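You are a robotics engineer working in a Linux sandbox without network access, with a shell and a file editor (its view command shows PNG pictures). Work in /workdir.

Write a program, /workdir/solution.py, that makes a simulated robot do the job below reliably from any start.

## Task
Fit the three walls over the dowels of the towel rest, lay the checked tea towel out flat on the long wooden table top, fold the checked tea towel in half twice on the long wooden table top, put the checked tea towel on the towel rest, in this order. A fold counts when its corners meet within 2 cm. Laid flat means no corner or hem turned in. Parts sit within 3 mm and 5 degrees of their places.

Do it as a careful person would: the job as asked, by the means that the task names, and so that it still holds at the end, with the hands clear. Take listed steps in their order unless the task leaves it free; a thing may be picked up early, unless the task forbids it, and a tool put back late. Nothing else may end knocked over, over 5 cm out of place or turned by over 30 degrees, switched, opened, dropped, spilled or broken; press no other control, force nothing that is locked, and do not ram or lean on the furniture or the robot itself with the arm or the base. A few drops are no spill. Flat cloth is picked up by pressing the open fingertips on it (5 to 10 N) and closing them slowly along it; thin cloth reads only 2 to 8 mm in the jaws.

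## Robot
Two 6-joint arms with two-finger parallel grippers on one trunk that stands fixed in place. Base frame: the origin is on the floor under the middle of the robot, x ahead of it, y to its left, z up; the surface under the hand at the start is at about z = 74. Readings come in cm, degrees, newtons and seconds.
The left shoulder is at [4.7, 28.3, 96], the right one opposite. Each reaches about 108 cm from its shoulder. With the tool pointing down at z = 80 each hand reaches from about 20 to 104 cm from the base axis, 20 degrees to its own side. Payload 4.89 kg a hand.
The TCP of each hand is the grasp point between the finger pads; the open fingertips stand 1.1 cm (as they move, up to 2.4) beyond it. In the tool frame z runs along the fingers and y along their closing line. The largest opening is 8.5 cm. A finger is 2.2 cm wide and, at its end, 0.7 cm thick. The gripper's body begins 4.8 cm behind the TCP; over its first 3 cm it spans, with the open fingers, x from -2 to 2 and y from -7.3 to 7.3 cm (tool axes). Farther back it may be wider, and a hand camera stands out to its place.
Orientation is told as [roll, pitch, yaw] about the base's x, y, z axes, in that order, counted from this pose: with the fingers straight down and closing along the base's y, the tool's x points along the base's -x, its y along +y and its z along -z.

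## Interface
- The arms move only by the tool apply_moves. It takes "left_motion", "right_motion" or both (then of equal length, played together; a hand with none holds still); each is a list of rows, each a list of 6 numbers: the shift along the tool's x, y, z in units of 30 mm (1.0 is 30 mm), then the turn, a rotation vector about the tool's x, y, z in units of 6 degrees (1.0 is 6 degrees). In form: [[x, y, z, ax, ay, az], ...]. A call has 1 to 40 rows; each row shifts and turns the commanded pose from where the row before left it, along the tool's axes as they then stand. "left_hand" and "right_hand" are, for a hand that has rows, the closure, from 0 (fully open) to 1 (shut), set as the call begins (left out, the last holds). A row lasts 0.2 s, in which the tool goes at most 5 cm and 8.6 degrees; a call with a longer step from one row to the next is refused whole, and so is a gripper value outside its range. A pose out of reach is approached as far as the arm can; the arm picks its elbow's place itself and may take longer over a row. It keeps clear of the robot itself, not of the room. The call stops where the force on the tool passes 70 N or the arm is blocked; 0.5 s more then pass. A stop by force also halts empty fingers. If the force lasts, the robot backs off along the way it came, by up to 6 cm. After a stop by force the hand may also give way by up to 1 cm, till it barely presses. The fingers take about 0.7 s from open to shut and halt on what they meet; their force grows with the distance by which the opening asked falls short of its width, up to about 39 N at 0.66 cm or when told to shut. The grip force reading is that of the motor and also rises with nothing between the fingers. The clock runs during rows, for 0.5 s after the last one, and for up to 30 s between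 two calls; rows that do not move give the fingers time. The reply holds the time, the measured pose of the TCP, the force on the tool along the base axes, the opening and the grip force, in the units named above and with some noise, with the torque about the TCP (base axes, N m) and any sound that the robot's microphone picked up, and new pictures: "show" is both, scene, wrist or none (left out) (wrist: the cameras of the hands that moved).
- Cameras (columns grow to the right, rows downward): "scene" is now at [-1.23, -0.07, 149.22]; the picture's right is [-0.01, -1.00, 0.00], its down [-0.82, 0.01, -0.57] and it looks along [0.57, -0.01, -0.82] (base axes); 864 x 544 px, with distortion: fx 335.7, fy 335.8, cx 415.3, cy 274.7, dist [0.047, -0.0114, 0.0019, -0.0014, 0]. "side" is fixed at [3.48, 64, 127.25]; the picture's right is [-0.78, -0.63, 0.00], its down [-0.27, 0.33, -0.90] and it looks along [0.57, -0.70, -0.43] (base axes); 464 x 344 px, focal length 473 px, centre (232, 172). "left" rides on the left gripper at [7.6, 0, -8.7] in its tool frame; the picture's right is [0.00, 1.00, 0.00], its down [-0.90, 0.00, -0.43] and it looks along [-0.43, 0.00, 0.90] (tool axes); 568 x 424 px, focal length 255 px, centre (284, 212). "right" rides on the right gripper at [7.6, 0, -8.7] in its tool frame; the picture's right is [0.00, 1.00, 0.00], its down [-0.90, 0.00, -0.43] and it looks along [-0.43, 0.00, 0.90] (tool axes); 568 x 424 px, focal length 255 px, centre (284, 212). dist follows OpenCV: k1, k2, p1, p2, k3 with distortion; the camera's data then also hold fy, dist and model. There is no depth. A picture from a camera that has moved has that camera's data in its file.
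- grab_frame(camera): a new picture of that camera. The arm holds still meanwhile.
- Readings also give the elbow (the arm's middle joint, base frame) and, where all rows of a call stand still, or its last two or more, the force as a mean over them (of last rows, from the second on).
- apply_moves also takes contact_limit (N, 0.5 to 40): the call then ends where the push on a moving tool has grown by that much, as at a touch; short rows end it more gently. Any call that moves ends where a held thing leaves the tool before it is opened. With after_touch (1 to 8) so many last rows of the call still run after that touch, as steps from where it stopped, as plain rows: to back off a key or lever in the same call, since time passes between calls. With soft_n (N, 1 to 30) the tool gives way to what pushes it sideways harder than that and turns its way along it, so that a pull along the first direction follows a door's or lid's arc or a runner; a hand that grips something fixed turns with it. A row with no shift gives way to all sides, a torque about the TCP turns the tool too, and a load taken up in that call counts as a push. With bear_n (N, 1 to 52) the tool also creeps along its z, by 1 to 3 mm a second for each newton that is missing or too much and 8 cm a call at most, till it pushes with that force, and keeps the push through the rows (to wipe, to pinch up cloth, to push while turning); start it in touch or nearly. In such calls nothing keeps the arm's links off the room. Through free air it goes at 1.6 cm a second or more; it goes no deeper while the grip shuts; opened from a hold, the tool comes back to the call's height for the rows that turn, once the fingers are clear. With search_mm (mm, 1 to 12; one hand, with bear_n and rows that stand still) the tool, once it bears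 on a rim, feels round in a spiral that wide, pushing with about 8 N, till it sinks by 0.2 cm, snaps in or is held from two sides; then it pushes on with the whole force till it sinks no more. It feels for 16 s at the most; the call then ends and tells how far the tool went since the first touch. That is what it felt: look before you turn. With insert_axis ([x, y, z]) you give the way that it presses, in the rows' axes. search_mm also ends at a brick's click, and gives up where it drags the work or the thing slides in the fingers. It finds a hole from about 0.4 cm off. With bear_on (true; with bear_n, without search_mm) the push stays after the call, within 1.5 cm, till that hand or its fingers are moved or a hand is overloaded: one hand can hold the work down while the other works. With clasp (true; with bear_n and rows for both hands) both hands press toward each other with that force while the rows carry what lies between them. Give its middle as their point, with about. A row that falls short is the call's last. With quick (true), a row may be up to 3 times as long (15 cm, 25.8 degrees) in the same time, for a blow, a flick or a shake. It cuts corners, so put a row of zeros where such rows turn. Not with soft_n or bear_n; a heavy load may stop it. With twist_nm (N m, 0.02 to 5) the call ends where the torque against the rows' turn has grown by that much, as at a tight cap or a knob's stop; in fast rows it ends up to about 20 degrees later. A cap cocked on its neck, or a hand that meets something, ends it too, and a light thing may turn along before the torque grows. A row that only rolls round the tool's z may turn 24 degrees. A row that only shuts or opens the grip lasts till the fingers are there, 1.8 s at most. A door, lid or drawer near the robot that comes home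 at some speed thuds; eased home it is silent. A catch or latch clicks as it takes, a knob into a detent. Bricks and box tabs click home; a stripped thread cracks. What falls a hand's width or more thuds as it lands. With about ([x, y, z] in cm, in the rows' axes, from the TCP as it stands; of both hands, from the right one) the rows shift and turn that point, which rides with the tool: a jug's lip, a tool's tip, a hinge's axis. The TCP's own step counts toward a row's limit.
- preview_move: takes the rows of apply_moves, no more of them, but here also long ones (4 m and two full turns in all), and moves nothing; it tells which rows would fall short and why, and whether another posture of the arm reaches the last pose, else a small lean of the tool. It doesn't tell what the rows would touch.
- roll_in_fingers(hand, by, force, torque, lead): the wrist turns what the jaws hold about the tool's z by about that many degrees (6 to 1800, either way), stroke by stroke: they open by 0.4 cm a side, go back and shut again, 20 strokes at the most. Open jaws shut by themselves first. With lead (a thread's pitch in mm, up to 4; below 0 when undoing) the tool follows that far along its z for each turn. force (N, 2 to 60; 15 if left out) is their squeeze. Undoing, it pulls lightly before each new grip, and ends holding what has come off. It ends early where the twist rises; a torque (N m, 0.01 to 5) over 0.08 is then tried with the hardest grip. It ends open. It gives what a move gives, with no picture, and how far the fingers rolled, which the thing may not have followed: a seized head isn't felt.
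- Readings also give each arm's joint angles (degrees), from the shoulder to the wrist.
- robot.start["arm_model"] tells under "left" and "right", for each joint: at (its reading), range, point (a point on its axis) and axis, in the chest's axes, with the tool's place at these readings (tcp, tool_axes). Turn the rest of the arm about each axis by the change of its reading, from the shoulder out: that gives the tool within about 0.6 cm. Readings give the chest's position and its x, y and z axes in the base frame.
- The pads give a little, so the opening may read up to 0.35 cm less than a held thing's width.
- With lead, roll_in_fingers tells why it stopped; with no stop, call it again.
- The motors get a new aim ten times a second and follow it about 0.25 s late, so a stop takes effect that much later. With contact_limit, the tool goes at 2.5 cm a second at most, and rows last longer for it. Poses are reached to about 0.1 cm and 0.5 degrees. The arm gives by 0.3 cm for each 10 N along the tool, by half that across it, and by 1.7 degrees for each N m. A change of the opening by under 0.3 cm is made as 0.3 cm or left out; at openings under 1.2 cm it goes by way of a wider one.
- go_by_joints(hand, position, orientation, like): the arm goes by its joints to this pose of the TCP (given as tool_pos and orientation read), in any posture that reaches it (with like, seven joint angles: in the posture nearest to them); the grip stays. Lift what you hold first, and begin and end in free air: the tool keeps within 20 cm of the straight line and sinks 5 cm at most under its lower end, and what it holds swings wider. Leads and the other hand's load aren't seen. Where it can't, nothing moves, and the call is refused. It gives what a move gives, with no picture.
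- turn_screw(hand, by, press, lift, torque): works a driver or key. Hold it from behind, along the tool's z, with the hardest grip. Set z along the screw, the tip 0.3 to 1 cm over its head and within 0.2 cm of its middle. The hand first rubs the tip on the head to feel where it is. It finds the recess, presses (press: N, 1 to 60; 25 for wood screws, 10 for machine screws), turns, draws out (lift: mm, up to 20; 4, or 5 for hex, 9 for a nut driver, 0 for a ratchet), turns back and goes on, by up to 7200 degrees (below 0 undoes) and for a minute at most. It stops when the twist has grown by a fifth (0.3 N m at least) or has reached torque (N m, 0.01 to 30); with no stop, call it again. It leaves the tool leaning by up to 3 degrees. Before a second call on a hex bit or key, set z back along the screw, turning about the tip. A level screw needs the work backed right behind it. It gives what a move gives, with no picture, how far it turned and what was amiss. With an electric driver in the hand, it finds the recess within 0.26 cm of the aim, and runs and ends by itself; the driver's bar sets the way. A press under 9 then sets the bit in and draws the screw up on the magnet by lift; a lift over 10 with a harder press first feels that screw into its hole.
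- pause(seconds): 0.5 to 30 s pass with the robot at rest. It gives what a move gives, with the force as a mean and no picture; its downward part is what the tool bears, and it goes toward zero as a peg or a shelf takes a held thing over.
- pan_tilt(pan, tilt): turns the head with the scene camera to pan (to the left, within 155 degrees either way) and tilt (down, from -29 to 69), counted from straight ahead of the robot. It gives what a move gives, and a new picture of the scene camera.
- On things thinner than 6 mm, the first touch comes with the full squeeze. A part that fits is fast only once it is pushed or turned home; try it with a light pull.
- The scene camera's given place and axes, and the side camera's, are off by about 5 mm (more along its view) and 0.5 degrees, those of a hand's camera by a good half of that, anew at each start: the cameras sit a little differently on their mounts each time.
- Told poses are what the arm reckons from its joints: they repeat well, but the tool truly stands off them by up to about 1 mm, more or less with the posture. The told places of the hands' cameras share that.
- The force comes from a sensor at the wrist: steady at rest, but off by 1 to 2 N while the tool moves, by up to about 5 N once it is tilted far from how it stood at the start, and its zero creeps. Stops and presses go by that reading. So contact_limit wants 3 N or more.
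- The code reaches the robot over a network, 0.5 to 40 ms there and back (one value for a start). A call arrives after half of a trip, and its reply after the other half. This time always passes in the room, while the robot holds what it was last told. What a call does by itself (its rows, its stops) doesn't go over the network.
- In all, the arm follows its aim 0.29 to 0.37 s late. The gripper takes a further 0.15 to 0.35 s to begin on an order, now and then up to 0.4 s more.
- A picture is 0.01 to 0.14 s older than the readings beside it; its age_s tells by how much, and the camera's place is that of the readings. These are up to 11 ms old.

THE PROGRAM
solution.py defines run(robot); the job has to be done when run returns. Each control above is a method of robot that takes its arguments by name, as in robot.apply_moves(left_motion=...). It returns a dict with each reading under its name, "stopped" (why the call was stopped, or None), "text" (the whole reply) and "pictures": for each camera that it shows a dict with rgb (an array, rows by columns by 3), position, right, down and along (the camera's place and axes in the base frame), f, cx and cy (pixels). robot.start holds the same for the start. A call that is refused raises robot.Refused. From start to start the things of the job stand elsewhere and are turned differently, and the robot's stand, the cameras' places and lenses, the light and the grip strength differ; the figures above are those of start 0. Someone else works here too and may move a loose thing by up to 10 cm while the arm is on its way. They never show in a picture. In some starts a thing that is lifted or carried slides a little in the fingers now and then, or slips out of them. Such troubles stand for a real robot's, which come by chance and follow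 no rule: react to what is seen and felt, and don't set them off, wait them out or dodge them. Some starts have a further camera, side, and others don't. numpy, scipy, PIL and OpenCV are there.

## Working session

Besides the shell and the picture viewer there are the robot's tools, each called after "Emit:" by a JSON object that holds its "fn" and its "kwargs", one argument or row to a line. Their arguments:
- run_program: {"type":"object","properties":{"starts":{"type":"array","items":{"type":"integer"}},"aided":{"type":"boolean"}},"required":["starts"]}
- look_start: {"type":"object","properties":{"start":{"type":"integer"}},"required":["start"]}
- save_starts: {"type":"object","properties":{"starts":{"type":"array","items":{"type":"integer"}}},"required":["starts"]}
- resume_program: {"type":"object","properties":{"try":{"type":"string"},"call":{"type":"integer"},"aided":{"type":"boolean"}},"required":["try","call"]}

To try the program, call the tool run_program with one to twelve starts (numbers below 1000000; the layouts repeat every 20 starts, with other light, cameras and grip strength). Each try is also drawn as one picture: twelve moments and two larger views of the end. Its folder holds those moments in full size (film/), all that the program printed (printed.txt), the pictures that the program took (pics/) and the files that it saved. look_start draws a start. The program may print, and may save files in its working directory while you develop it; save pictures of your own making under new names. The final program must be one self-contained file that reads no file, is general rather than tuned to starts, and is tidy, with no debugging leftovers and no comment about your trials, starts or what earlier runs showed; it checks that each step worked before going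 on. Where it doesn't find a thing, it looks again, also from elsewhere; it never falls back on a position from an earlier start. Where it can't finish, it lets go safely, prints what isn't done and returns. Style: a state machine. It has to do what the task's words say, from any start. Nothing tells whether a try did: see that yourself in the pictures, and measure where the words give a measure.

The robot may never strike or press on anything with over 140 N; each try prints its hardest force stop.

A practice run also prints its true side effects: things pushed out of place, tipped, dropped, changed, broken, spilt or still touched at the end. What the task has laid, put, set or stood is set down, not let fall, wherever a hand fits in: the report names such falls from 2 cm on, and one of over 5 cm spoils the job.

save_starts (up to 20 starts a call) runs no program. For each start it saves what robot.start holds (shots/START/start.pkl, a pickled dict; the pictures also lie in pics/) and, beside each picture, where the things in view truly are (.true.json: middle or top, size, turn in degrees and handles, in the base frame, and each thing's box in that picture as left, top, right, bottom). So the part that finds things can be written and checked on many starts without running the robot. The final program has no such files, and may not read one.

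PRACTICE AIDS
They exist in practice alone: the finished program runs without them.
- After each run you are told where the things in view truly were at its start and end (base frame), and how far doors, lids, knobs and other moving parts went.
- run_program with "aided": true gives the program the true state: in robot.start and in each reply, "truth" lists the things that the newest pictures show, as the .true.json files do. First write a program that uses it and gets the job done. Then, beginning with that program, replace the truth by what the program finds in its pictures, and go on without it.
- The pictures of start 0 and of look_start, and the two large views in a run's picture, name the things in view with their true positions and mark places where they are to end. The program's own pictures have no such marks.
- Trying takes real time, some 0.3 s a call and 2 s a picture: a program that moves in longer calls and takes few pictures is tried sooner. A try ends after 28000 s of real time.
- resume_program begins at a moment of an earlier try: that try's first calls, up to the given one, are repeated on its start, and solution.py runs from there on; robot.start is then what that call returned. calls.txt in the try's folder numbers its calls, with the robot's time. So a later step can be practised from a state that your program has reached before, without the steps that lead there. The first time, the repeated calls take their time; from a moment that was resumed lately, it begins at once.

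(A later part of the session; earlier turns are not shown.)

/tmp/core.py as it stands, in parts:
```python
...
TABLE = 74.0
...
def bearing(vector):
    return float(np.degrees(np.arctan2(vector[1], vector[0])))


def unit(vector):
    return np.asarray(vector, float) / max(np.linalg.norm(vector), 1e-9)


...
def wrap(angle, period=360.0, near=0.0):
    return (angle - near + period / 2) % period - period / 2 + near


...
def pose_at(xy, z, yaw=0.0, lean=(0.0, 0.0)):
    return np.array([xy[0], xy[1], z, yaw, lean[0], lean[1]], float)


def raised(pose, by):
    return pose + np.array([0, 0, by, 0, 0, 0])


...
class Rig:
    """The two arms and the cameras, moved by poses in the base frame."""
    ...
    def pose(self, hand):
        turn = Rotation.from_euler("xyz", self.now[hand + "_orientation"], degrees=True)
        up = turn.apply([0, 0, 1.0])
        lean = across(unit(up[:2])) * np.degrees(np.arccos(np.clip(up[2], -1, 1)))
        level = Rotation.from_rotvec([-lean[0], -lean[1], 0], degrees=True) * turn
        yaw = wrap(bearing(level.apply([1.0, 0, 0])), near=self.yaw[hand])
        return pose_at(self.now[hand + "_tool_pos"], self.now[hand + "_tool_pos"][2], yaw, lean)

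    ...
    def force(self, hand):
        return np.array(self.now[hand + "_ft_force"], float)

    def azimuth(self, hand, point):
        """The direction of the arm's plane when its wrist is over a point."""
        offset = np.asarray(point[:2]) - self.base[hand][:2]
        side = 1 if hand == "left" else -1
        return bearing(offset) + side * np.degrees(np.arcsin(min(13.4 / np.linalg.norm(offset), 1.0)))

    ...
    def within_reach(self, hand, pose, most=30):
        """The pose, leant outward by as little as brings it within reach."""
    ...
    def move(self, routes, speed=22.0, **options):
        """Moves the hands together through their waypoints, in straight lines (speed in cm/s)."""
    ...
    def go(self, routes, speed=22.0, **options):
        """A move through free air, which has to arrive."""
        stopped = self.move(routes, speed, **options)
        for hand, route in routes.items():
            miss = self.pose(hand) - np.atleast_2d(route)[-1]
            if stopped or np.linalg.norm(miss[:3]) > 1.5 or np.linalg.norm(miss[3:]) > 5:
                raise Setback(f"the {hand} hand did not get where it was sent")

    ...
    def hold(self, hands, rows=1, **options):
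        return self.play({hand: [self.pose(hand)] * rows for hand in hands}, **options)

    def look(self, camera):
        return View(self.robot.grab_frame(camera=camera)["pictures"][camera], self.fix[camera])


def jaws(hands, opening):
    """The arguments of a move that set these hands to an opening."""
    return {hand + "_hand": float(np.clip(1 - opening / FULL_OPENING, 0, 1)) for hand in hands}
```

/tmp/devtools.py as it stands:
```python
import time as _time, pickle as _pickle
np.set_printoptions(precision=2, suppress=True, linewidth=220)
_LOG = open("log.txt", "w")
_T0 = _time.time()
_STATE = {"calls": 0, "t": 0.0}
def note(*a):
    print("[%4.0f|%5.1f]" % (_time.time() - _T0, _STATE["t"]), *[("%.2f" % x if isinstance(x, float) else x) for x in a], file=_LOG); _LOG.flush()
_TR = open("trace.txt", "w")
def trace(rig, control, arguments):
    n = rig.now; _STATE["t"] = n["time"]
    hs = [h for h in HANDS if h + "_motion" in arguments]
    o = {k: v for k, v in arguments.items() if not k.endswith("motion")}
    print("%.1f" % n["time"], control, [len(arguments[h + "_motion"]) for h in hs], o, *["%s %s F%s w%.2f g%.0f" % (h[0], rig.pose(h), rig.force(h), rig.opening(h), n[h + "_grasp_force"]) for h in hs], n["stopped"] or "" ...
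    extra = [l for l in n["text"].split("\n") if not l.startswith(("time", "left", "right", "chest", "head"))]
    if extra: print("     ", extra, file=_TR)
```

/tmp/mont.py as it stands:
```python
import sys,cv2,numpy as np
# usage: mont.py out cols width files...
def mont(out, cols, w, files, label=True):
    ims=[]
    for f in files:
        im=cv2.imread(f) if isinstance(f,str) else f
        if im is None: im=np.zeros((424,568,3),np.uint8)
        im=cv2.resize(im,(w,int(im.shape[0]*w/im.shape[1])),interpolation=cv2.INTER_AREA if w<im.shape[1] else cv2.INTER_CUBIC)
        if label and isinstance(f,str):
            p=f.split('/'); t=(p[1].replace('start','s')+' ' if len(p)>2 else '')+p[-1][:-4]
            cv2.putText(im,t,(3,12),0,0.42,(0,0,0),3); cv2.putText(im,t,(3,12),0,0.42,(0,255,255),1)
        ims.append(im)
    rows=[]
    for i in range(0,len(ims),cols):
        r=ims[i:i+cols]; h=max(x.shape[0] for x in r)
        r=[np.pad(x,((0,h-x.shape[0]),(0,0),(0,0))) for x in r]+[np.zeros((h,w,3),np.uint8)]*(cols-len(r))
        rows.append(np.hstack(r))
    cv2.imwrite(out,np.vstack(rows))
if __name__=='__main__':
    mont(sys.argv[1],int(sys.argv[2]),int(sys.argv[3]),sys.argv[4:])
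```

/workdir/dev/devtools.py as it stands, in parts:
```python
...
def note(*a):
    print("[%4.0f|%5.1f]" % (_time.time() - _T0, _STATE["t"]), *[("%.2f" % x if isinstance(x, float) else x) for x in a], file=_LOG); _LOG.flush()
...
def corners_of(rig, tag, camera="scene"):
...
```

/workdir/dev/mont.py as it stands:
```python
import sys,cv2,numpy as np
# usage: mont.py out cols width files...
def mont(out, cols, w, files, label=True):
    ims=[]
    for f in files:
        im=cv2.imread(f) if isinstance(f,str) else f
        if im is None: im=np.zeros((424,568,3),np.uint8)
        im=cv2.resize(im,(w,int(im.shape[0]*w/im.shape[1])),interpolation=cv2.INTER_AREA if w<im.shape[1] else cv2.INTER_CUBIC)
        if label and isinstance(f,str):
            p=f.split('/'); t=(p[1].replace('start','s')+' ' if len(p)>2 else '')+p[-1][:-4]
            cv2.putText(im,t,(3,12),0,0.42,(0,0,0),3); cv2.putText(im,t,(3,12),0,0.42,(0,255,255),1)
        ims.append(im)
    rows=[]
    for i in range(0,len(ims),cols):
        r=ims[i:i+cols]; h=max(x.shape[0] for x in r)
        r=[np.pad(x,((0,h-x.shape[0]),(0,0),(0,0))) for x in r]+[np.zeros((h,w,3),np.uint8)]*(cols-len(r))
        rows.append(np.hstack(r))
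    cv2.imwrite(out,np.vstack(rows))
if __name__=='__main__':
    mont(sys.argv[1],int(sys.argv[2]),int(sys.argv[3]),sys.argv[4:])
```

```bash
cd /workdir; for s in 0 2 3; do echo == $s; cat runs/006_start$s/log.txt; done; cut -c1-230 runs/006_start0/trace.txt; ls runs/006_start2/pics
```

```text
== 0
[   0|  0.0] edge 30.00 ym 29.25 xm 48.00
[  32| 13.2] pinched left 0.24 39.00
[  56| 18.7] hang [[47.8, 11.3, 131.9], [49.3, 15.1, 91.6], [46.9, 7.5, 82.3], [49.7, 10.4, 106.3]] 0.09 131.90
[  73| 23.2] drag [[47.8, 51.3, 98.8], [48.8, 30.7, 74.1], [39.2, 13.8, 74.1], [50.1, 43.9, 75.1]] 0.30 98.80
[ 111| 34.7] pinched right 0.09 38.40
== 2
[   0|  0.0] edge 25.00 ym 20.90 xm 45
[  29| 12.9] pinched left 0.08 24.10
[  51| 18.1] hang [[44.4, 5.9, 111.7], [48.6, 3.5, 86.2], [50.1, 6.4, 89.6], [45.6, 6.7, 120.2]] 0.12 129.80
[  70| 22.8] drag [[45.2, 35.5, 76.3], [50.1, 10.6, 74.1], [52.5, 17.8, 74.1], [46.6, 45.1, 82.9]] 0.34 92.70
[ 107| 34.3] pinched right 0.00 18.30
[ 120| 41.8] hang A1 [[43.9, 34.9, 75.7], [50.3, 10.7, 74.1], [52.5, 17.8, 74.1], [46.5, 44.7, 74.1]] 0.39 79.30
[ 125| 45.7] drag [[43.9, 34.9, 75.7], [50.3, 10.7, 74.1], [52.5, 17.8, 74.1], [46.5, 44.7, 74.1]] 0.39 79.30
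[ 171| 60.6] pinched left 0.44 24.00
[ 190| 65.4] stretch 23 [ 0.1 -0.6 -0.1] [0.7 0.3 0. ] 0.44 0.00
[ 194| 66.3] stretch 24 [ 0.  -0.5 -0.4] [0.5 0.3 0.2] 0.44 0.00
[ 198| 67.3] stretch 24.50 [0. 0. 0.] [0.6 0.2 0.3] 0.44 0.00
[ 202| 68.1] stretch 25 [ 0.4 -0.3 -0.1] [ 0.9  0.6 -0.1] 0.44 0.00
[ 204| 68.1] diag [[29.1, 45.2, 99.1], [36.5, 41.3, 74.1], [34.5, 47.1, 77.9], [34.6, 51.8, 91.7]] 0.11 108.50
[ 225| 72.0] diag laid [[58.2, 40.3, 76.3], [45.4, 44.4, 74.1], [37.2, 42.6, 74.4], [56.1, 54.9, 74.9]] 0.31 79.00
[ 236| 75.0] left off [[58.8, 38.3, 74.2], [45.4, 44.4, 74.1], [37.2, 42.6, 74.3], [55.5, 54.5, 74.5]] 0.33 79.30
[ 266| 84.7] pinched left 0.29 23.80
[ 292| 89.6] stretch 20 [ 0.2 -0.3 -0.3] [ 0.9  0.5 -0.2] 0.29 0.00
[ 295| 90.5] stretch 20.50 [ 0.3 -0.7  0. ] [0.4 0.4 0.2] 0.29 0.00
[ 298| 91.4] stretch 21 [ 0.  -0.4 -0.5] [ 0.1  0.6 -0.3] 0.29 0.00
[ 301| 92.3] stretch 21.50 [ 0.2 -0.3  0. ] [ 0.4  0.9 -0.2] 0.29 0.00
[ 305| 93.2] stretch 22 [ 0.  -0.4 -0.4] [0.6 0.4 0.1] 0.29 0.00
[ 306| 93.2] edge [[34.8, 43.7, 107.8], [37.9, 38.0, 74.1], [41.8, 40.9, 74.1], [33.5, 41.6, 85.3]] 0.13 111.70
[ 329| 97.5] laid [[69.1, 44.5, 74.7], [41.7, 37.9, 74.1], [46.7, 40.3, 74.1], [49.0, 48.3, 74.5]] 0.31 78.80
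[ 346|103.2] flat [[69.1, 43.6, 74.2], [41.7, 37.9, 74.1], [46.7, 40.3, 74.1], [49.7, 49.1, 74.2]] 0.32 78.80
== 3
[   0|  0.0] edge 30.00 ym 23.95 xm 48.00
[  29| 13.1] pinched left 0.21 33.10
[  51| 18.6] hang [[47.4, 5.7, 131.2], [42.6, 5.7, 88.1], [43.5, 2.5, 78.5], [48.1, 0.5, 104.7]] 0.09 131.20
[  68| 22.9] drag [[47.1, 45.9, 102.0], [35.2, 23.4, 74.2], [41.2, 8.1, 74.7], [46.3, 48.4, 74.8]] 0.30 102.00
[ 107| 34.2] pinched right 0.00 25.10
[ 125| 42.0] hang A2 [[44.7, 59.0, 76.7], [34.8, 23.9, 74.3], [40.6, 9.1, 74.1], [45.1, 48.4, 74.1]] 0.39 79.50
[ 131| 46.0] drag [[44.7, 59.0, 76.7], [34.8, 23.9, 74.3], [40.6, 9.1, 74.1], [45.1, 48.4, 74.1]] 0.39 79.50
[ 161| 56.0] pinched left 0.48 32.80
[ 182| 61.2] stretch 23 [-0.1 -0.7 -2.3] [ 0.2  0.6 -0.7] 0.48 0.00
[ 185| 62.1] stretch 24 [-0.7 -0.3 -1.8] [ 0.1  0.  -1.1] 0.48 0.00
[ 188| 63.1] stretch 24.50 [-0.3 -0.3 -1.4] [-0.6  0.8 -0.4] 0.48 0.00
[ 191| 64.0] stretch 25 [-0.6 -0.1 -1.4] [-0.5  0.  -0.2] 0.48 0.00
[ 192| 64.0] diag [[34.9, 49.1, 108.1], [30.9, 32.1, 74.3], [41.8, 18.5, 74.1], [31.8, 55.4, 81.8]] 0.26 108.10
[ 210| 67.9] diag laid [[68.0, 48.0, 78.3], [32.9, 36.9, 74.3], [37.2, 20.3, 74.2], [45.3, 54.0, 76.1]] 0.37 79.00
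[ 227| 71.3] left off [[69.1, 45.0, 76.3], [32.9, 36.9, 74.3], [37.2, 20.3, 74.2], [45.3, 54.0, 76.0]] 0.38 79.00
[ 257| 80.3] pinched left 0.23 32.60
[ 282| 85.6] stretch 20 [-0.4  0.2 -0.3] [-0.1  0.8 -0.8] 0.23 0.00
[ 285| 86.5] stretch 20.50 [-0.8  0.4  0.2] [-0.4  0.2 -0.4] 0.23 0.00
[ 288| 87.4] stretch 21 [-0.7 -0.1 -0.2] [-0.4  0.6 -0.3] 0.23 0.00
[ 291| 88.3] stretch 21.50 [-0.6 -0.6 -0.1] [-0.3  0.8 -0.7] 0.23 0.00
[ 294| 89.2] stretch 22 [-0.2  0.   0.5] [-0.3  0.4 -0.6] 0.23 0.00
[ 296| 89.2] edge [[45.3, 52.5, 86.4], [29.7, 43.5, 67.4], [46.2, 41.6, 74.1], [34.5, 46.0, 111.2]] 0.16 111.30
[ 316| 93.6] laid [[49.9, 51.2, 75.6], [27.7, 39.9, 70.1], [49.0, 42.3, 74.2], [68.6, 45.4, 76.2]] 0.38 78.60
[ 334| 99.8] flat [[49.9, 51.2, 75.5], [27.8, 39.9, 70.1], [49.0, 42.3, 74.2], [72.0, 46.0, 76.2]] 0.38 78.60
2.1 apply_moves [7, 7] {} l [ 44.98  44.95 112.03  -0.    -0.2   -0.1 ] F[ 0.1 -0.4  0.8] w8.51 g0 r [ 45.03 -30.01 111.99   0.    -0.    -0.1 ] F[-0.6 -0.1  0.6] w8.51 g0  
6.0 apply_moves [12] {'left_hand': 0.5294117647058824} l [ 61.79  35.7   85.98 -22.6    0.09  -0.04] F[0.7 0.6 0.6] w4.00 g0  
7.5 apply_moves [4] {} l [ 61.8   35.62  77.6  -23.1    0.04   0.09] F[ 0.3 -0.1  0.8] w4.00 g0  
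9.0 apply_moves [4] {'bear_n': 7} l [ 61.83  35.65  76.76 -23.     0.04   0.09] F[0.3 0.  1.4] w4.00 g0  
12.1 apply_moves [4] {'bear_n': 7, 'left_hand': 1.0} l [ 61.84  35.62  76.72 -23.1    0.08   0.18] F[-0.4  0.1  6.3] w0.24 g39  
13.2 apply_moves [2] {} l [ 61.75  35.62  80.51 -23.1    0.04   0.09] F[ 0.   0.2 -0.1] w0.24 g39  
17.0 apply_moves [16] {} l [ 48.06  11.16 132.05 -23.1    0.04   0.09] F[0.3 0.7 0. ] w0.24 g39  
18.7 apply_moves [5] {} l [ 48.08  11.16 131.98 -23.1    0.04   0.09] F[0.2 0.5 0.1] w0.24 g38  
23.2 apply_moves [19] {} l [ 48.05  51.27  98.86 -23.1    0.04   0.09] F[ 0.3 -0.1  0.7] w0.24 g39  
28.1 apply_moves [18] {'right_hand': 0.5294117647058824} r [39.2  15.35 85.98  0.   -0.1   0.1 ] F[ 0.6  0.9 -0.2] w4.00 g0  
29.6 apply_moves [4] {} r [39.21 15.28 77.62  0.   -0.    0.1 ] F[ 0.1 -0.8  0.5] w4.00 g0  
31.1 apply_moves [4] {'bear_n': 7} r [39.2  15.28 76.57  0.   -0.    0.1 ] F[0.  0.3 0.2] w4.00 g0  
33.6 apply_moves [4] {'bear_n': 7, 'right_hand': 1.0} r [39.22 15.33 76.54  0.   -0.    0.  ] F[-0.8 -0.6  6. ] w0.09 g39  
34.7 apply_moves [2] {} r [39.13 15.22 80.2   0.   -0.    0.1 ] F[ 0.5  0.3 -0.9] w0.09 g38  
36.4 apply_moves [1] {'left_hand': 0.2941176470588235} l [ 48.02  51.28  98.86 -23.1    0.04   0.09] F[-0.1  0.   0.5] w5.96 g0  
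39.4 apply_moves [10, 10] {} l [ 39.93  54.97 117.87   0.1    0.3   -0.1 ] F[0.3 0.  0. ] w5.96 g0 r [ 47.62  23.95 118.98   0.     0.3   -0.3 ] F[-0.3  0.9  0. ] w0.09 g39  
40.9 apply_moves [4] {} r [ 43.    34.16 132.03  -0.07  24.25 -17.26] F[ 0.  -0.2  0.1] w0.00 g32 stopped in row 4 (right hand): the held thing left the tool; the commanded pose is now the measured one 
      ['stopped in row 4 (right hand): the held thing left the tool; the commanded pose is now the measured one']
000_left.json
000_left.png
000_right.json
000_right.png
000_scene.json
000_scene.png
000_side.json
000_side.png
004_left.json
004_left.png
013_scene.json
013_scene.png
015_scene.json
015_scene.png
017_right.json
017_right.png
029_scene.json
029_scene.png
031_scene.json
031_scene.png
033_left.json
033_left.png
046_scene.json
046_scene.png
048_scene.json
048_scene.png
051_scene.json
051_scene.png
053_left.json
053_left.png
066_scene.json
066_scene.png
068_scene.json
068_scene.png
071_left.json
071_left.png
072_right.json
072_right.png
075_scene.json
075_scene.png
```

```bash
cd /workdir && cut -c1-200 runs/006_start2/trace.txt | sed -n 2,16p; cut -c1-200 runs/006_start3/trace.txt | sed -n 2,16p;  python3 dev/mont.py v/a.png 3 568 runs/006_start{0,2,3}/pics/017_right.png runs/006_start{0,2,3}/pics/015_scene.png
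```

```text
6.2 apply_moves [12] {'left_hand': 0.5294117647058824} l [41.44 24.39 86.04 23.2   0.29  0.34] F[0.2 0.  0.4] w4.00 g0  
7.7 apply_moves [4] {} l [41.49 24.26 77.59 23.7   0.17 -0.14] F[0.2 0.3 0.8] w4.00 g0  
9.2 apply_moves [4] {'bear_n': 7} l [41.48 24.25 76.94 23.7   0.17 -0.14] F[-0.4  0.1  1.2] w4.00 g0  
11.9 apply_moves [4] {'bear_n': 7, 'left_hand': 1.0} l [41.5  24.25 76.72 23.7  -0.27 -0.12] F[-0.5  0.3  6.8] w0.08 g24  
12.9 apply_moves [2] {} l [41.51 24.26 80.47 23.7  -0.14 -0.17] F[ 0.   0.1 -0.2] w0.08 g24  
16.4 apply_moves [14] {} l [ 44.83   2.96 132.01  23.7    0.17  -0.14] F[-0.4  0.6 -0.1] w0.08 g24  
18.1 apply_moves [5] {} l [ 44.88   2.95 131.99  23.7    0.09   0.04] F[-0.6  0.7 -0.2] w0.08 g24  
22.8 apply_moves [20] {} l [45.05 42.76 94.85 23.7  -0.    0.  ] F[ 0.1 -0.6 -0.4] w0.08 g24  
27.7 apply_moves [17] {'right_hand': 0.5294117647058824} r [50.21 12.08 85.93  0.   -0.    0.  ] F[ 0.9 -0.9  0.8] w4.00 g0  
29.2 apply_moves [4] {} r [50.11 12.03 77.65  0.   -0.    0.  ] F[ 0.4 -0.5  0.5] w4.00 g0  
30.7 apply_moves [4] {'bear_n': 7} r [50.07 12.03 76.59  0.   -0.    0.  ] F[ 0.6 -0.3  0.5] w4.00 g0  
33.2 apply_moves [4] {'bear_n': 7, 'right_hand': 1.0} r [50.12 12.07 76.53  0.    0.1   0.  ] F[-0.4 -1.1  7.3] w0.00 g18  
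34.3 apply_moves [2] {} r [50.06 12.03 80.29  0.   -0.    0.  ] F[ 0.4 -0.4 -0.3] w0.00 g18  
36.0 apply_moves [1] {'left_hand': 0.2941176470588235} l [45.04 42.78 94.86 23.7   0.13 -0.05] F[ 0.8 -0.2  0.1] w5.95 g0  
38.6 apply_moves [10, 10] {} l [ 39.98  55.06 117.97   0.1   -0.1   -0.3 ] F[-0.2 -0.2  0.1] w5.95 g0 r [ 44.9   15.92 119.99   0.     0.1   -0.1 ] F[ 0.4 -0.5  0.3] w0.00 g18  
6.3 apply_moves [12] {'left_hand': 0.5294117647058824} l [55.31 28.58 85.97  5.   -0.01  0.1 ] F[-1.  -0.7  0.3] w4.00 g0  
7.8 apply_moves [4] {} l [55.43 28.59 77.52  5.   -0.01  0.1 ] F[-0.4  0.3  0.8] w4.00 g0  
9.3 apply_moves [4] {'bear_n': 7} l [55.42 28.58 76.77  5.   -0.    0.  ] F[-0.6 -0.2  0.2] w4.00 g0  
12.0 apply_moves [4] {'bear_n': 7, 'left_hand': 1.0} l [55.47 28.57 76.63  4.9  -0.01  0.1 ] F[-2.  -0.4  6.6] w0.21 g33  
13.1 apply_moves [2] {} l [55.4  28.55 80.4   4.9  -0.    0.  ] F[-0.2  0.2  0.5] w0.21 g33  
16.9 apply_moves [15] {} l [ 48.13   5.76 131.91   4.9   -0.01   0.1 ] F[-0.9  0.  -0.4] w0.21 g33  
18.6 apply_moves [5] {} l [ 48.16   5.77 131.93   4.9   -0.01   0.1 ] F[-0.5 -0.1 -0.5] w0.21 g32  
22.9 apply_moves [18] {} l [ 47.85  46.03 102.7    5.    -0.     0.  ] F[-1.3 -0.3  0.1] w0.21 g33  
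27.7 apply_moves [17] {'right_hand': 0.5294117647058824} r [41.19  9.58 86.03  0.   -0.    0.  ] F[-0.3 -0.1 -0.6] w4.00 g0  
29.2 apply_moves [4] {} r [41.22  9.6  77.57  0.   -0.    0.  ] F[-0.3  0.  -0.2] w4.00 g0  
30.7 apply_moves [4] {'bear_n': 7} r [41.21  9.6  76.52  0.    0.1   0.  ] F[ 0.1 -0.5  2.6] w4.00 g0  
33.2 apply_moves [4] {'bear_n': 7, 'right_hand': 1.0} r [41.21  9.61 76.64  0.    0.3  -0.2 ] F[0.8 0.9 6.3] w0.00 g25  
34.2 apply_moves [2] {} r [41.18  9.57 80.24  0.    0.2  -0.1 ] F[-0.5  0.  -0.3] w0.00 g25 stopped in row 2 (right hand): the held thing left the tool; the commanded pose is now the measured one 
      ['stopped in row 2 (right hand): the held thing left the tool; the commanded pose is now the measured one']
35.9 apply_moves [1] {'left_hand': 0.2941176470588235} l [ 47.87  46.04 102.71   4.9   -0.     0.  ] F[-0.9 -0.5  0.1] w5.96 g0  
```

View /workdir/v/a.png

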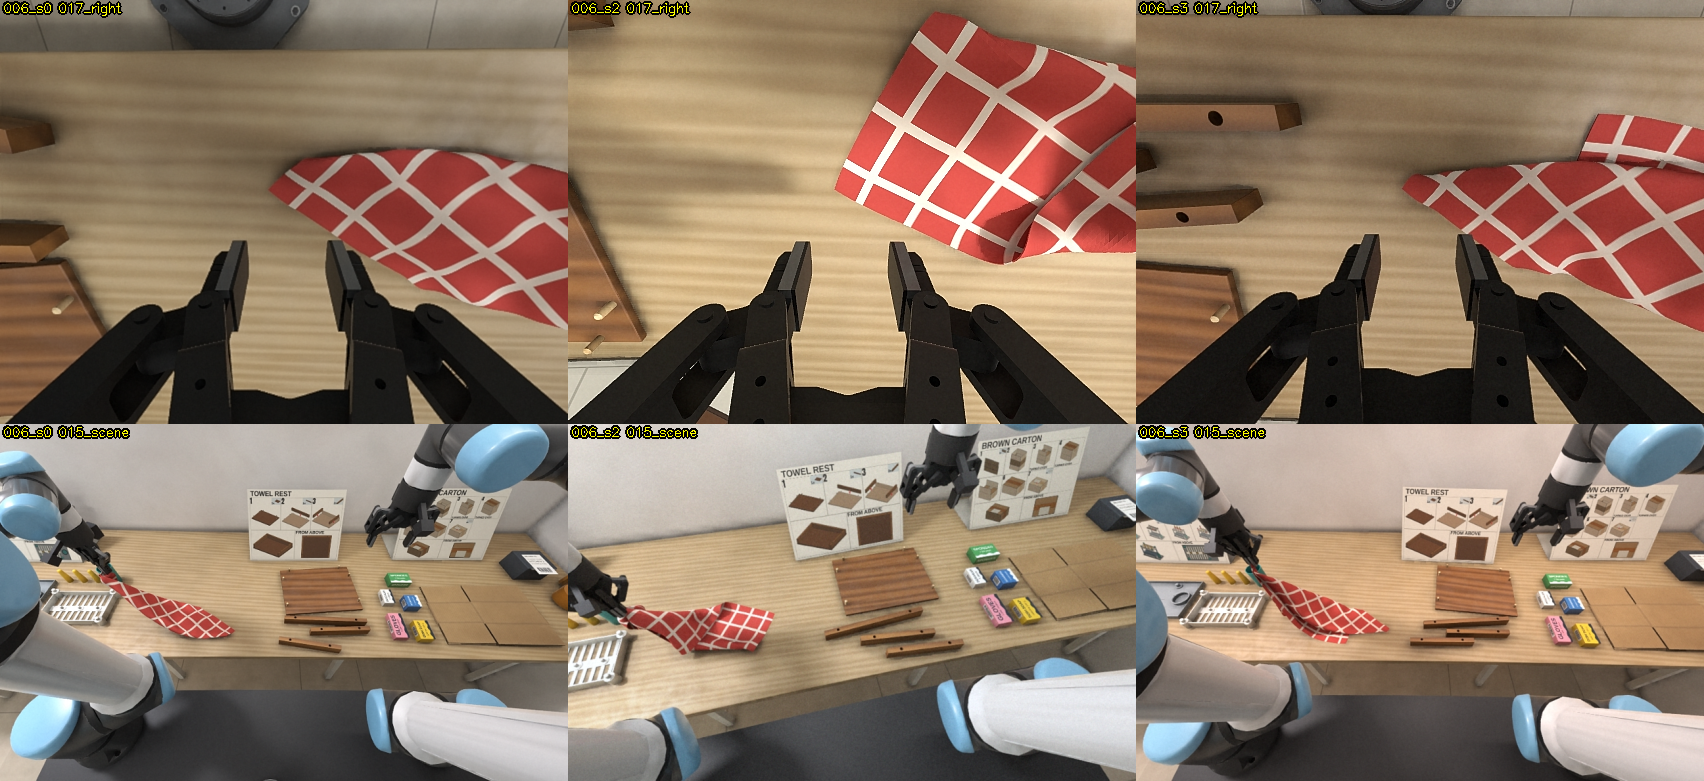

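```bash
cd /workdir && cat > dev/c2.py <<'E'
def touch(rig, hand, press):
    for _ in range(4):
        rig.hold([hand], 5, bear_n=press)
        if rig.force(hand)[2] > 0.7 * press: break

def pinch(rig, hand, point, yaw, opening=4.0, z0=TABLE + 3.0, press=7, steps=1, pic=False):
    here = rig.pose(hand)
    yaw = wrap(yaw, 180, rig.azimuth(hand, point))
    over = rig.within_reach(hand, pose_at(point, TABLE + 10, yaw))
    lvl = max(here[2], over[2])
    rig.go({hand: [raised(here, lvl - here[2]), raised(over, lvl - over[2]), over]}, **jaws([hand], opening))
    rig.move({hand: raised(over, z0 - over[2])}, speed=12)
    touch(rig, hand, press)
    z = rig.pose(hand)[2]
    if pic: rig.look(hand)
    for k in range(steps):
        rig.hold([hand], 2, bear_n=press, **jaws([hand], opening * (1 - (k + 1) / steps)))
    w = rig.opening(hand)
    if pic: rig.look(hand)
    st = rig.move({hand: raised(rig.pose(hand), 5)}, speed=10)
    note("pinched", hand, "z", z, "w", w, rig.opening(hand), rig.now[hand + "_grasp_force"], st)

VARIANTS = [  # inset along bisector, closing across?, opening, press, steps
    (3.5, 1, 4, 7, 1), (2.0, 1, 4, 7, 1), (3.5, 0, 4, 7, 1), (2.0, 0, 4, 7, 4), (2.5, 0, 3, 7, 1), (1.5, 1, 4, 7, 4), (2.5, 0, 6, 7, 1), (2.2, 1, 2.2, 7, 1)]
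def run(robot):
    rig = Rig(robot)
    T = robot.start["truth"]
    top = [t for t in T if t["name"] == "long wooden table top"][0]["top"]
    rest = [t for t in T if t["name"] == "towel rest" and "centre" in t][0]["centre"]
    tw = [t for t in T if t["name"] == "checked tea towel"][0]
    edge = top[0] - 34
    ym = (rest[1] + 17 + top[1] + 52) / 2
    xm = max(edge + 18, 45)
    rig.go({"left": pose_at((45, 45), 112), "right": pose_at((45, -30), 112)})
    c = np.array(tw["centre"][:2])
    k = max(np.array(tw["own_corners"])[:, :2], key=lambda p: np.linalg.norm(p - c))
    d = unit(c - k)
    pinch(rig, "left", k + 2.0 * d, bearing(d) + 90)
    yl = rig.pose("left")[3]
    for i, (inset, acr, opening, press, steps) in enumerate(VARIANTS):
        rig.go({"left": [pose_at((xm, ym + 10), 120, yl), pose_at((xm, ym - 12), 130, yl)], "right": [pose_at((xm, ym - 35), 95), pose_at((xm, ym - 50), 95)]})
        rig.go({"left": [pose_at((xm, ym - 12), 126, yl), pose_at((xm, ym + 22), 98, yl)]}, speed=15)
        K = corners_of(rig, "drag")
        a = int(np.argmin(K[:, 1] + 2 * K[:, 2]))
        d = unit(sum(unit(K[(a + j) % 4] - K[a])[:2] for j in (1, 3)))
        note("variant", i, VARIANTS[i], d)
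        pinch(rig, "right", K[a, :2] + inset * d, bearing(d) + (0 if acr else 90), opening, press=press, steps=steps, pic=True)
        p = rig.pose("right")
        st = rig.move({"right": raised(p, 16)}, speed=12)
        rig.look("right")
        K = corners_of(rig, "lifted")
        note("   held", rig.opening("right"), "corner off", K[a] - rig.pose("right")[:3], st)
        if rig.opening("right") > 0.03:
            f0 = rig.force("right")
            p = rig.pose("right"); q = p.copy(); q[:3] -= 25 * unit(rig.pose("left")[:3] - p[:3])
            st = rig.move({"right": q}, speed=2.5, contact_limit=6)
            note("   pulled", np.linalg.norm(rig.pose("left")[:3] - rig.pose("right")[:3]), rig.force("right") - f0, rig.force("left"), rig.opening("right"), rig.opening("left"), (st or "")[:80])
        rig.hold(["right"], **jaws(["right"], 4))
        if rig.opening("left") < 0.03: note("left lost"); break
E
cat dev/core.py dev/devtools.py dev/c2.py > solution.py
```

```text
(no output)
```

Emit:
{"fn": "run_program", "kwargs": {
  "starts": [0,3,9],
  "aided": true
}}

```text
start 0: the program ran to its end; ended at 280 s after 133 calls; force stops 0; side effects: tea towel is still touched; picture: runs/007_start0/film.png
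truly, at the start (base frame, cm): towel rest middle [59.5, -20.5, 75.5], turned -85.0 degrees; long wall middle [42.9, -20.7, 75.8], turned -92.0 degrees; short wall middle [38.6, -25.6, 75.8], turned -88.0 degrees; short wall middle [32.8, -13.7, 75.8], turned -99.0 degrees; checked tea towel middle [58.2, 27.0, 76.5], its own corners [[62.2, 36.5, 76.3], [50.5, 26.9, 75.8], [50.6, 21.5, 77.7], [67.2, 25.4, 74.1]], 21% lying open; long wooden table top top [64.0, 10.0, 74.0], turned 90.0 degrees; towel rest top [58.6, -20.6, 75.2], turned -85.0 degrees; sponge box middle [64.0, -55.5, 75.8], turned -90.0 degrees; descaler box middle [54.5, -48.0, 75.4], turned 0.0 degrees; scourer box middle [51.5, -56.5, 75.9], turned 0.0 degrees; towel rest leaflet middle [86.9, -10.6, 87.3], turned -89.0 degrees; glove box middle [41.0, -48.0, 75.3], turned 0.0 degrees; dish soap box middle [39.0, -56.5, 75.5], turned 0.0 degrees; brown carton left top flap middle [57.0, -73.0, 74.9], turned to 0.0 degrees (shut 90.0, open 0.0)
truly, at the end (base frame, cm): towel rest middle [59.5, -20.5, 75.5], turned -85.0 degrees; long wall middle [42.9, -20.7, 75.8], turned -92.0 degrees; short wall middle [38.6, -25.6, 75.8], turned -88.0 degrees; short wall middle [32.8, -13.7, 75.8], turned -99.0 degrees; checked tea towel middle [50.3, 36.6, 78.8], its own corners [[49.6, 50.7, 95.5], [40.8, 31.5, 75.3], [50.1, 19.7, 74.1], [47.5, 41.9, 74.1]], 28% lying open; long wooden table top top [64.0, 10.0, 74.0], turned 90.0 degrees; towel rest top [58.6, -20.6, 75.2], turned -85.0 degrees; cutlery cup middle [63.5, 67.5, 78.3], turned -90.0 degrees; glass tier middle [49.0, 74.8, 76.1], turned -90.0 degrees; drying peg middle [63.5, 74.4, 77.4], turned -90.0 degrees; towel rest leaflet middle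 [86.9, -10.6, 87.3], turned -89.0 degrees; drying peg middle [63.5, 80.2, 77.4], turned -90.0 degrees; drying peg middle [63.5, 86.0, 77.4], turned -90.0 degrees
truly, parts that move: brown carton left top flap turns from 90 (shut) to 0 (open) degrees: 0 at the start, 0 to 0 on the way, 0 at the end

start 3: the program ran to its end; ended at 277 s after 132 calls; force stops 0; side effects: tea towel is still touched; picture: runs/007_start3/film.png
truly, at the start (base frame, cm): towel rest middle [60.5, -26.1, 75.5], turned -96.0 degrees; long wall middle [43.3, -20.0, 75.8], turned -86.0 degrees; short wall middle [38.8, -23.5, 75.8], turned -90.0 degrees; short wall middle [35.3, -10.6, 75.8], turned -90.0 degrees; checked tea towel middle [56.3, 18.1, 76.2], its own corners [[55.3, 29.5, 75.6], [46.8, 13.1, 74.3], [51.5, 11.2, 78.1], [66.6, 22.8, 74.1]], 26% lying open; long wooden table top top [64.0, 5.0, 74.0], turned 90.0 degrees; towel rest top [59.6, -26.0, 75.2], turned -96.0 degrees; towel rest leaflet middle [86.4, -16.8, 87.3], turned -93.0 degrees; descaler box middle [54.5, -53.0, 75.4], turned 0.0 degrees; glove box middle [41.0, -53.0, 75.3], turned 0.0 degrees; sponge box middle [64.0, -60.5, 75.8], turned -90.0 degrees; scourer box middle [51.5, -61.5, 75.9], turned 0.0 degrees
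truly, at the end (base frame, cm): towel rest middle [60.5, -26.1, 75.5], turned -96.0 degrees; long wall middle [43.3, -20.0, 75.8], turned -86.0 degrees; short wall middle [38.8, -23.5, 75.8], turned -90.0 degrees; short wall middle [35.3, -10.6, 75.8], turned -90.0 degrees; checked tea towel middle [43.7, 33.5, 79.2], its own corners [[47.7, 45.8, 98.0], [44.1, 27.7, 74.2], [40.6, 8.8, 74.1], [46.7, 44.1, 74.1]], 28% lying open; long wooden table top top [64.0, 5.0, 74.0], turned 90.0 degrees; towel rest top [59.6, -26.0, 75.2], turned -96.0 degrees; cutlery cup middle [63.5, 62.5, 78.3], turned -90.0 degrees; glass tier middle [49.0, 69.8, 76.1], turned -90.0 degrees; drying peg middle [63.5, 69.4, 77.4], turned -90.0 degrees; drying peg middle [63.5, 75.2, 77.4], turned -90.0 degrees; drying peg middle [63.5, 81.0, 77.4], turned -90.0 degrees

start 9: the program ran to its end; ended at 259 s after 129 calls; force stops 0; side effects: tea towel is still touched; picture: runs/007_start9/film.png
truly, at the start (base frame, cm): towel rest middle [61.6, -28.4, 75.5], turned -86.0 degrees; long wall middle [44.8, -16.1, 75.8], turned 87.0 degrees; short wall middle [39.5, -36.7, 75.8], turned -94.0 degrees; short wall middle [34.0, -24.7, 75.8], turned -98.0 degrees; checked tea towel middle [58.9, 22.0, 76.2], its own corners [[57.3, 31.8, 77.1], [54.3, 16.3, 74.1], [55.1, 14.3, 76.7], [67.6, 27.5, 74.1]], 24% lying open; long wooden table top top [64.0, 5.0, 74.0], turned 90.0 degrees; towel rest top [60.7, -28.5, 75.2], turned -86.0 degrees; descaler box middle [54.5, -53.0, 75.4], turned 0.0 degrees; glove box middle [41.0, -53.0, 75.3], turned 0.0 degrees; towel rest leaflet middle [86.6, -19.4, 87.3], turned -90.0 degrees; scourer box middle [51.5, -61.5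, 75.9], turned 0.0 degrees; sponge box middle [64.0, -60.5, 75.8], turned -90.0 degrees
truly, at the end (base frame, cm): towel rest middle [61.6, -28.4, 75.5], turned -86.0 degrees; long wall middle [44.8, -16.1, 75.8], turned 87.0 degrees; short wall middle [39.5, -36.7, 75.8], turned -94.0 degrees; short wall middle [34.0, -24.7, 75.8], turned -98.0 degrees; checked tea towel middle [45.3, 38.4, 82.4], its own corners [[40.0, 45.5, 74.1], [45.8, 21.8, 75.5], [48.6, 36.1, 75.2], [47.6, 49.8, 88.1]], 24% lying open; long wooden table top top [64.0, 5.0, 74.0], turned 90.0 degrees; towel rest top [60.7, -28.5, 75.2], turned -86.0 degrees; cutlery cup middle [63.5, 62.5, 78.3], turned -90.0 degrees; glass tier middle [49.0, 69.8, 76.1], turned -90.0 degrees; drying peg middle [63.5, 69.4, 77.4], turned -90.0 degrees; drying peg middle [63.5, 75.2, 77.4], turned -90.0 degrees; drying peg middle [63.5, 81.0, 77.4], turned -90.0 degrees
```

```bash
cd /workdir; for s in 0 3 9; do echo == $s; grep -v "drag\|lifted" runs/007_start$s/log.txt | cut -c1-200; done
```

```text
== 0
[  43| 17.8] pinched left z 76.61 w 0.29 0.24 7.20 None
[  80| 25.8] variant 0 (3.5, 1, 4, 7, 1) [0.21 0.98]
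[ 124| 36.1] pinched right z 76.42 w 0.20 0.20 38.90 None
[ 137| 38.2]    held 0.20 corner off [-0.6  -2.64 -1.06] None
[ 170| 46.7]    pulled 52.46 [-0.4  5.3  1. ] [-0.5 -4.9  0.4] 0.20 0.29 stopped in row 40 (right hand): the force on the tool changed by as much as was 
[ 212| 56.5] variant 1 (2.0, 1, 4, 7, 1) [0.02 1.  ]
[ 250| 66.8] pinched right z 76.39 w 0.24 0.24 39.20 None
[ 262| 68.8]    held 0.24 corner off [-0.01 -1.23 -0.85] None
[ 288| 76.8]    pulled 53.88 [-0.9  4.2  0.1] [-0.1 -4.6  0.5] 0.24 0.24 stopped in row 37 (right hand): the force on the tool changed by as much as was 
[ 328| 87.0] variant 2 (3.5, 0, 4, 7, 1) [0.13 0.99]
[ 357| 96.0] pinched right z 76.41 w 0.00 0.00 27.10 stopped in row 3 (right hand): the held thing left the tool; the commanded pose is now the measured one
[ 364| 98.1]    held 0.00 corner off [ -0.71  -4.07 -21.98] None
[ 393|106.7] variant 3 (2.0, 0, 4, 7, 4) [0.22 0.98]
[ 451|124.9] pinched right z 76.37 w 0.24 0.24 16.60 None
[ 461|126.9]    held 0.24 corner off [ 0.19 -0.03 -2.47] None
[ 484|134.3]    pulled 51.85 [0.  4.2 0.7] [-0.4 -5.7  0. ] 0.24 0.29 stopped in row 34 (right hand): the force on the tool changed by as much as was 
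[ 520|143.4] variant 4 (2.5, 0, 3, 7, 1) [-0.7   0.71]
[ 572|157.9] pinched right z 76.59 w 0.24 0.24 6.10 None
[ 583|159.9]    held 0.24 corner off [ -6.2   -4.62 -19.84] None
[ 605|167.1]    pulled 37.99 [-0.3  4.4  0.3] [ 1.  -3.9  0.2] 0.29 0.24 stopped in row 33 (right hand): the force on the tool changed by as much as was 
[ 638|175.8] variant 5 (1.5, 1, 4, 7, 4) [-0.47  0.88]
[ 706|196.3] pinched right z 76.43 w 0.24 0.20 11.40 None
[ 717|198.4]    held 0.20 corner off [ -3.58  -8.75 -10.89] None
[ 739|205.7]    pulled 45.54 [-0.5  4.  -0.4] [ 0.8 -4.9  0.3] 0.20 0.24 stopped in row 34 (right hand): the force on the tool changed by as much as was 
[ 781|216.7] variant 6 (2.5, 0, 6, 7, 1) [-0.39  0.92]
[ 834|231.0] pinched right z 76.16 w 0.29 0.29 7.80 None
[ 844|233.1]    held 0.29 corner off [ -3.25  -7.51 -11.61] None
[ 867|240.5]    pulled 45.48 [-0.7  4.8  0.2] [ 0.9 -4.4  0.5] 0.35 0.24 stopped in row 35 (right hand): the force on the tool changed by as much as was 
[ 900|249.6] variant 7 (2.2, 1, 2.2, 7, 1) [-0.4   0.91]
[ 958|264.9] pinched right z 76.61 w 0.09 0.09 0.10 None
[ 966|267.0]    held 0.09 corner off [  0.44  -2.19 -23.23] None
[ 997|278.6]    pulled 54.50 [-0.5  0.5 -0.3] [ 1.  -0.1  0.6] 0.09 0.24 
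== 3
[  22| 12.5] pinched left z 76.48 w 0.28 0.28 32.80 None
[  56| 20.5] variant 0 (3.5, 1, 4, 7, 1) [-0.25  0.97]
[ 121| 35.8] pinched right z 76.36 w 0.37 0.37 4.30 None
[ 133| 37.9]    held 0.37 corner off [ 1.99 -2.94 -2.1 ] None
[ 184| 49.3]    pulled 54.87 [0.  0.2 0.4] [-1.  -0.1  0.5] 0.00 0.28 stopped in row 11 (right hand): the held thing left the tool; the commanded pose
[ 226| 59.7] variant 1 (2.0, 1, 4, 7, 1) [-0.08  1.  ]
[ 262| 69.7] pinched right z 76.44 w 0.23 0.23 33.20 None
[ 273| 71.8]    held 0.23 corner off [ 0.11 -1.1  -0.89] None
[ 301| 80.2]    pulled 53.27 [0.2 4.5 0.4] [-0.9 -5.2  0.1] 0.23 0.28 stopped in row 39 (right hand): the force on the tool changed by as much as was 
[ 340| 90.7] variant 2 (3.5, 0, 4, 7, 1) [0.16 0.99]
[ 384|104.3] pinched right z 76.44 w 0.23 0.23 13.00 None
[ 393|106.4]    held 0.23 corner off [ 0.15  0.34 -4.2 ] None
[ 416|113.9]    pulled 49.40 [1.3 5.5 0.4] [-1.4 -5.1 -0.2] 0.28 0.28 stopped in row 35 (right hand): the force on the tool changed by as much as was 
[ 450|123.0] variant 3 (2.0, 0, 4, 7, 4) [0.15 0.99]
[ 515|142.3] pinched right z 76.35 w 0.23 0.23 8.10 None
[ 524|144.4]    held 0.23 corner off [-1.04  0.08 -2.48] None
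[ 554|152.9]    pulled 52.58 [0.7 4.8 0.6] [-2.  -4.6  0.1] 0.28 0.28 stopped in row 39 (right hand): the force on the tool changed by as much as was 
[ 590|162.2] variant 4 (2.5, 0, 3, 7, 1) [0.11 0.99]
[ 634|176.3] pinched right z 76.55 w 0.16 0.16 3.60 None
[ 643|178.4]    held 0.16 corner off [-0.31 -0.5  -4.67] None
[ 663|184.8]    pulled 49.77 [-0.2  0.1 -0.1] [-1.2  0.   0.5] 0.05 0.28 stopped in row 30 (right hand): the held thing left the tool; the commanded pose
[ 695|193.5] variant 5 (1.5, 1, 4, 7, 4) [0.04 1.  ]
[ 755|212.3] pinched right z 76.42 w 0.21 0.21 15.10 None
[ 767|214.4]    held 0.21 corner off [-0.01 -0.49 -0.76] None
[ 795|222.9]    pulled 54.25 [0.4 4.6 0.2] [-1.8 -4.9  0.3] 0.21 0.28 stopped in row 39 (right hand): the force on the tool changed by as much as was 
[ 834|233.0] variant 6 (2.5, 0, 6, 7, 1) [0.12 0.99]
[ 873|244.3] pinched right z 76.03 w 0.23 0.23 13.80 None
[ 884|246.4]    held 0.23 corner off [ 0.51 -0.09 -2.5 ] None
[ 907|253.7]    pulled 50.65 [1.2 4.9 0.1] [-1.5 -4.4  0.4] 0.28 0.28 stopped in row 34 (right hand): the force on the tool changed by as much as was 
[ 946|263.0] variant 7 (2.2, 1, 2.2, 7, 1) [0.22 0.97]
[ 981|273.4] pinched right z 76.61 w 0.00 0.00 26.70 None
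[ 990|275.5]    held 0.00 corner off [  0.67  -2.85 -23.24] None
== 9
[  28| 13.7] pinched left z 76.38 w 0.31 0.25 22.10 None
[  70| 21.5] variant 0 (3.5, 1, 4, 7, 1) [-0.18  0.98]
[ 126| 31.9] pinched right z 76.43 w 0.00 0.00 14.20 stopped in row 3 (right hand): the held thing left the tool; the commanded pose is now the measured one
[ 137| 33.9]    held 0.00 corner off [ -1.08  -3.59 -23.13] None
[ 190| 44.4] variant 1 (2.0, 1, 4, 7, 1) [-0.19  0.98]
[ 237| 54.2] pinched right z 76.40 w 0.19 0.19 21.20 None
[ 250| 56.2]    held 0.19 corner off [-1.11 -1.02 -3.68] None
[ 283| 65.0]    pulled 40.79 [0.6 4.3 0.4] [ 0.2 -4.  -2. ] 0.19 0.25 stopped in row 40 (right hand): the force on the tool changed by as much as was 
[ 335| 75.3] variant 2 (3.5, 0, 4, 7, 1) [0.48 0.88]
[ 382| 85.7] pinched right z 76.43 w 0.28 0.28 21.80 None
[ 394| 87.7]    held 0.25 corner off [-1.33 -0.02 -3.73] None
[ 431| 96.2]    pulled 40.10 [ 0.4  5.  -0.4] [ 0.2 -3.6 -1. ] 0.28 0.25 stopped in row 40 (right hand): the force on the tool changed by as much as was 
[ 485|106.9] variant 3 (2.0, 0, 4, 7, 4) [0.26 0.97]
[ 571|125.3] pinched right z 76.40 w 0.31 0.28 5.60 None
[ 582|127.3]    held 0.28 corner off [-0.31  0.04 -1.66] None
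[ 615|135.5]    pulled 40.03 [0.4 3.5 0.2] [-0.3 -3.8 -0.3] 0.31 0.25 stopped in row 38 (right hand): the force on the tool changed by as much as was 
[ 657|146.7] variant 4 (2.5, 0, 3, 7, 1) [0.13 0.99]
[ 712|160.7] pinched right z 76.56 w 0.28 0.25 7.50 None
[ 721|162.7]    held 0.28 corner off [  0.2   -2.22 -11.38] None
[ 742|169.3]    pulled 33.82 [ 0.7  4.2 -0.3] [-0.3 -4.  -1.3] 0.28 0.25 stopped in row 30 (right hand): the force on the tool changed by as much as was 
[ 782|179.7] variant 5 (1.5, 1, 4, 7, 4) [0.27 0.96]
[ 827|193.5] pinched right z 76.46 w 0.19 0.19 14.00 None
[ 837|195.5]    held 0.19 corner off [ 0.07  0.06 -0.94] None
[ 866|203.7]    pulled 40.96 [0.3 4.8 0.2] [-0.6 -4.4 -1.6] 0.25 0.25 stopped in row 38 (right hand): the force on the tool changed by as much as was 
[ 912|215.4] variant 6 (2.5, 0, 6, 7, 1) [-0.03  1.  ]
[ 963|229.2] pinched right z 76.05 w 0.00 0.00 0.10 stopped in row 3 (right hand): the held thing left the tool; the commanded pose is now the measured one
[ 971|231.2]    held 0.00 corner off [ -0.74  -2.32 -20.82] None
[1010|241.7] variant 7 (2.2, 1, 2.2, 7, 1) [-0.  1.]
[1061|255.8] pinched right z 76.70 w 0.09 0.00 0.10 stopped in row 3 (right hand): the held thing left the tool; the commanded pose is now the measured one
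[1070|257.8]    held 0.00 corner off [  0.47  -2.34 -21.91] None
```

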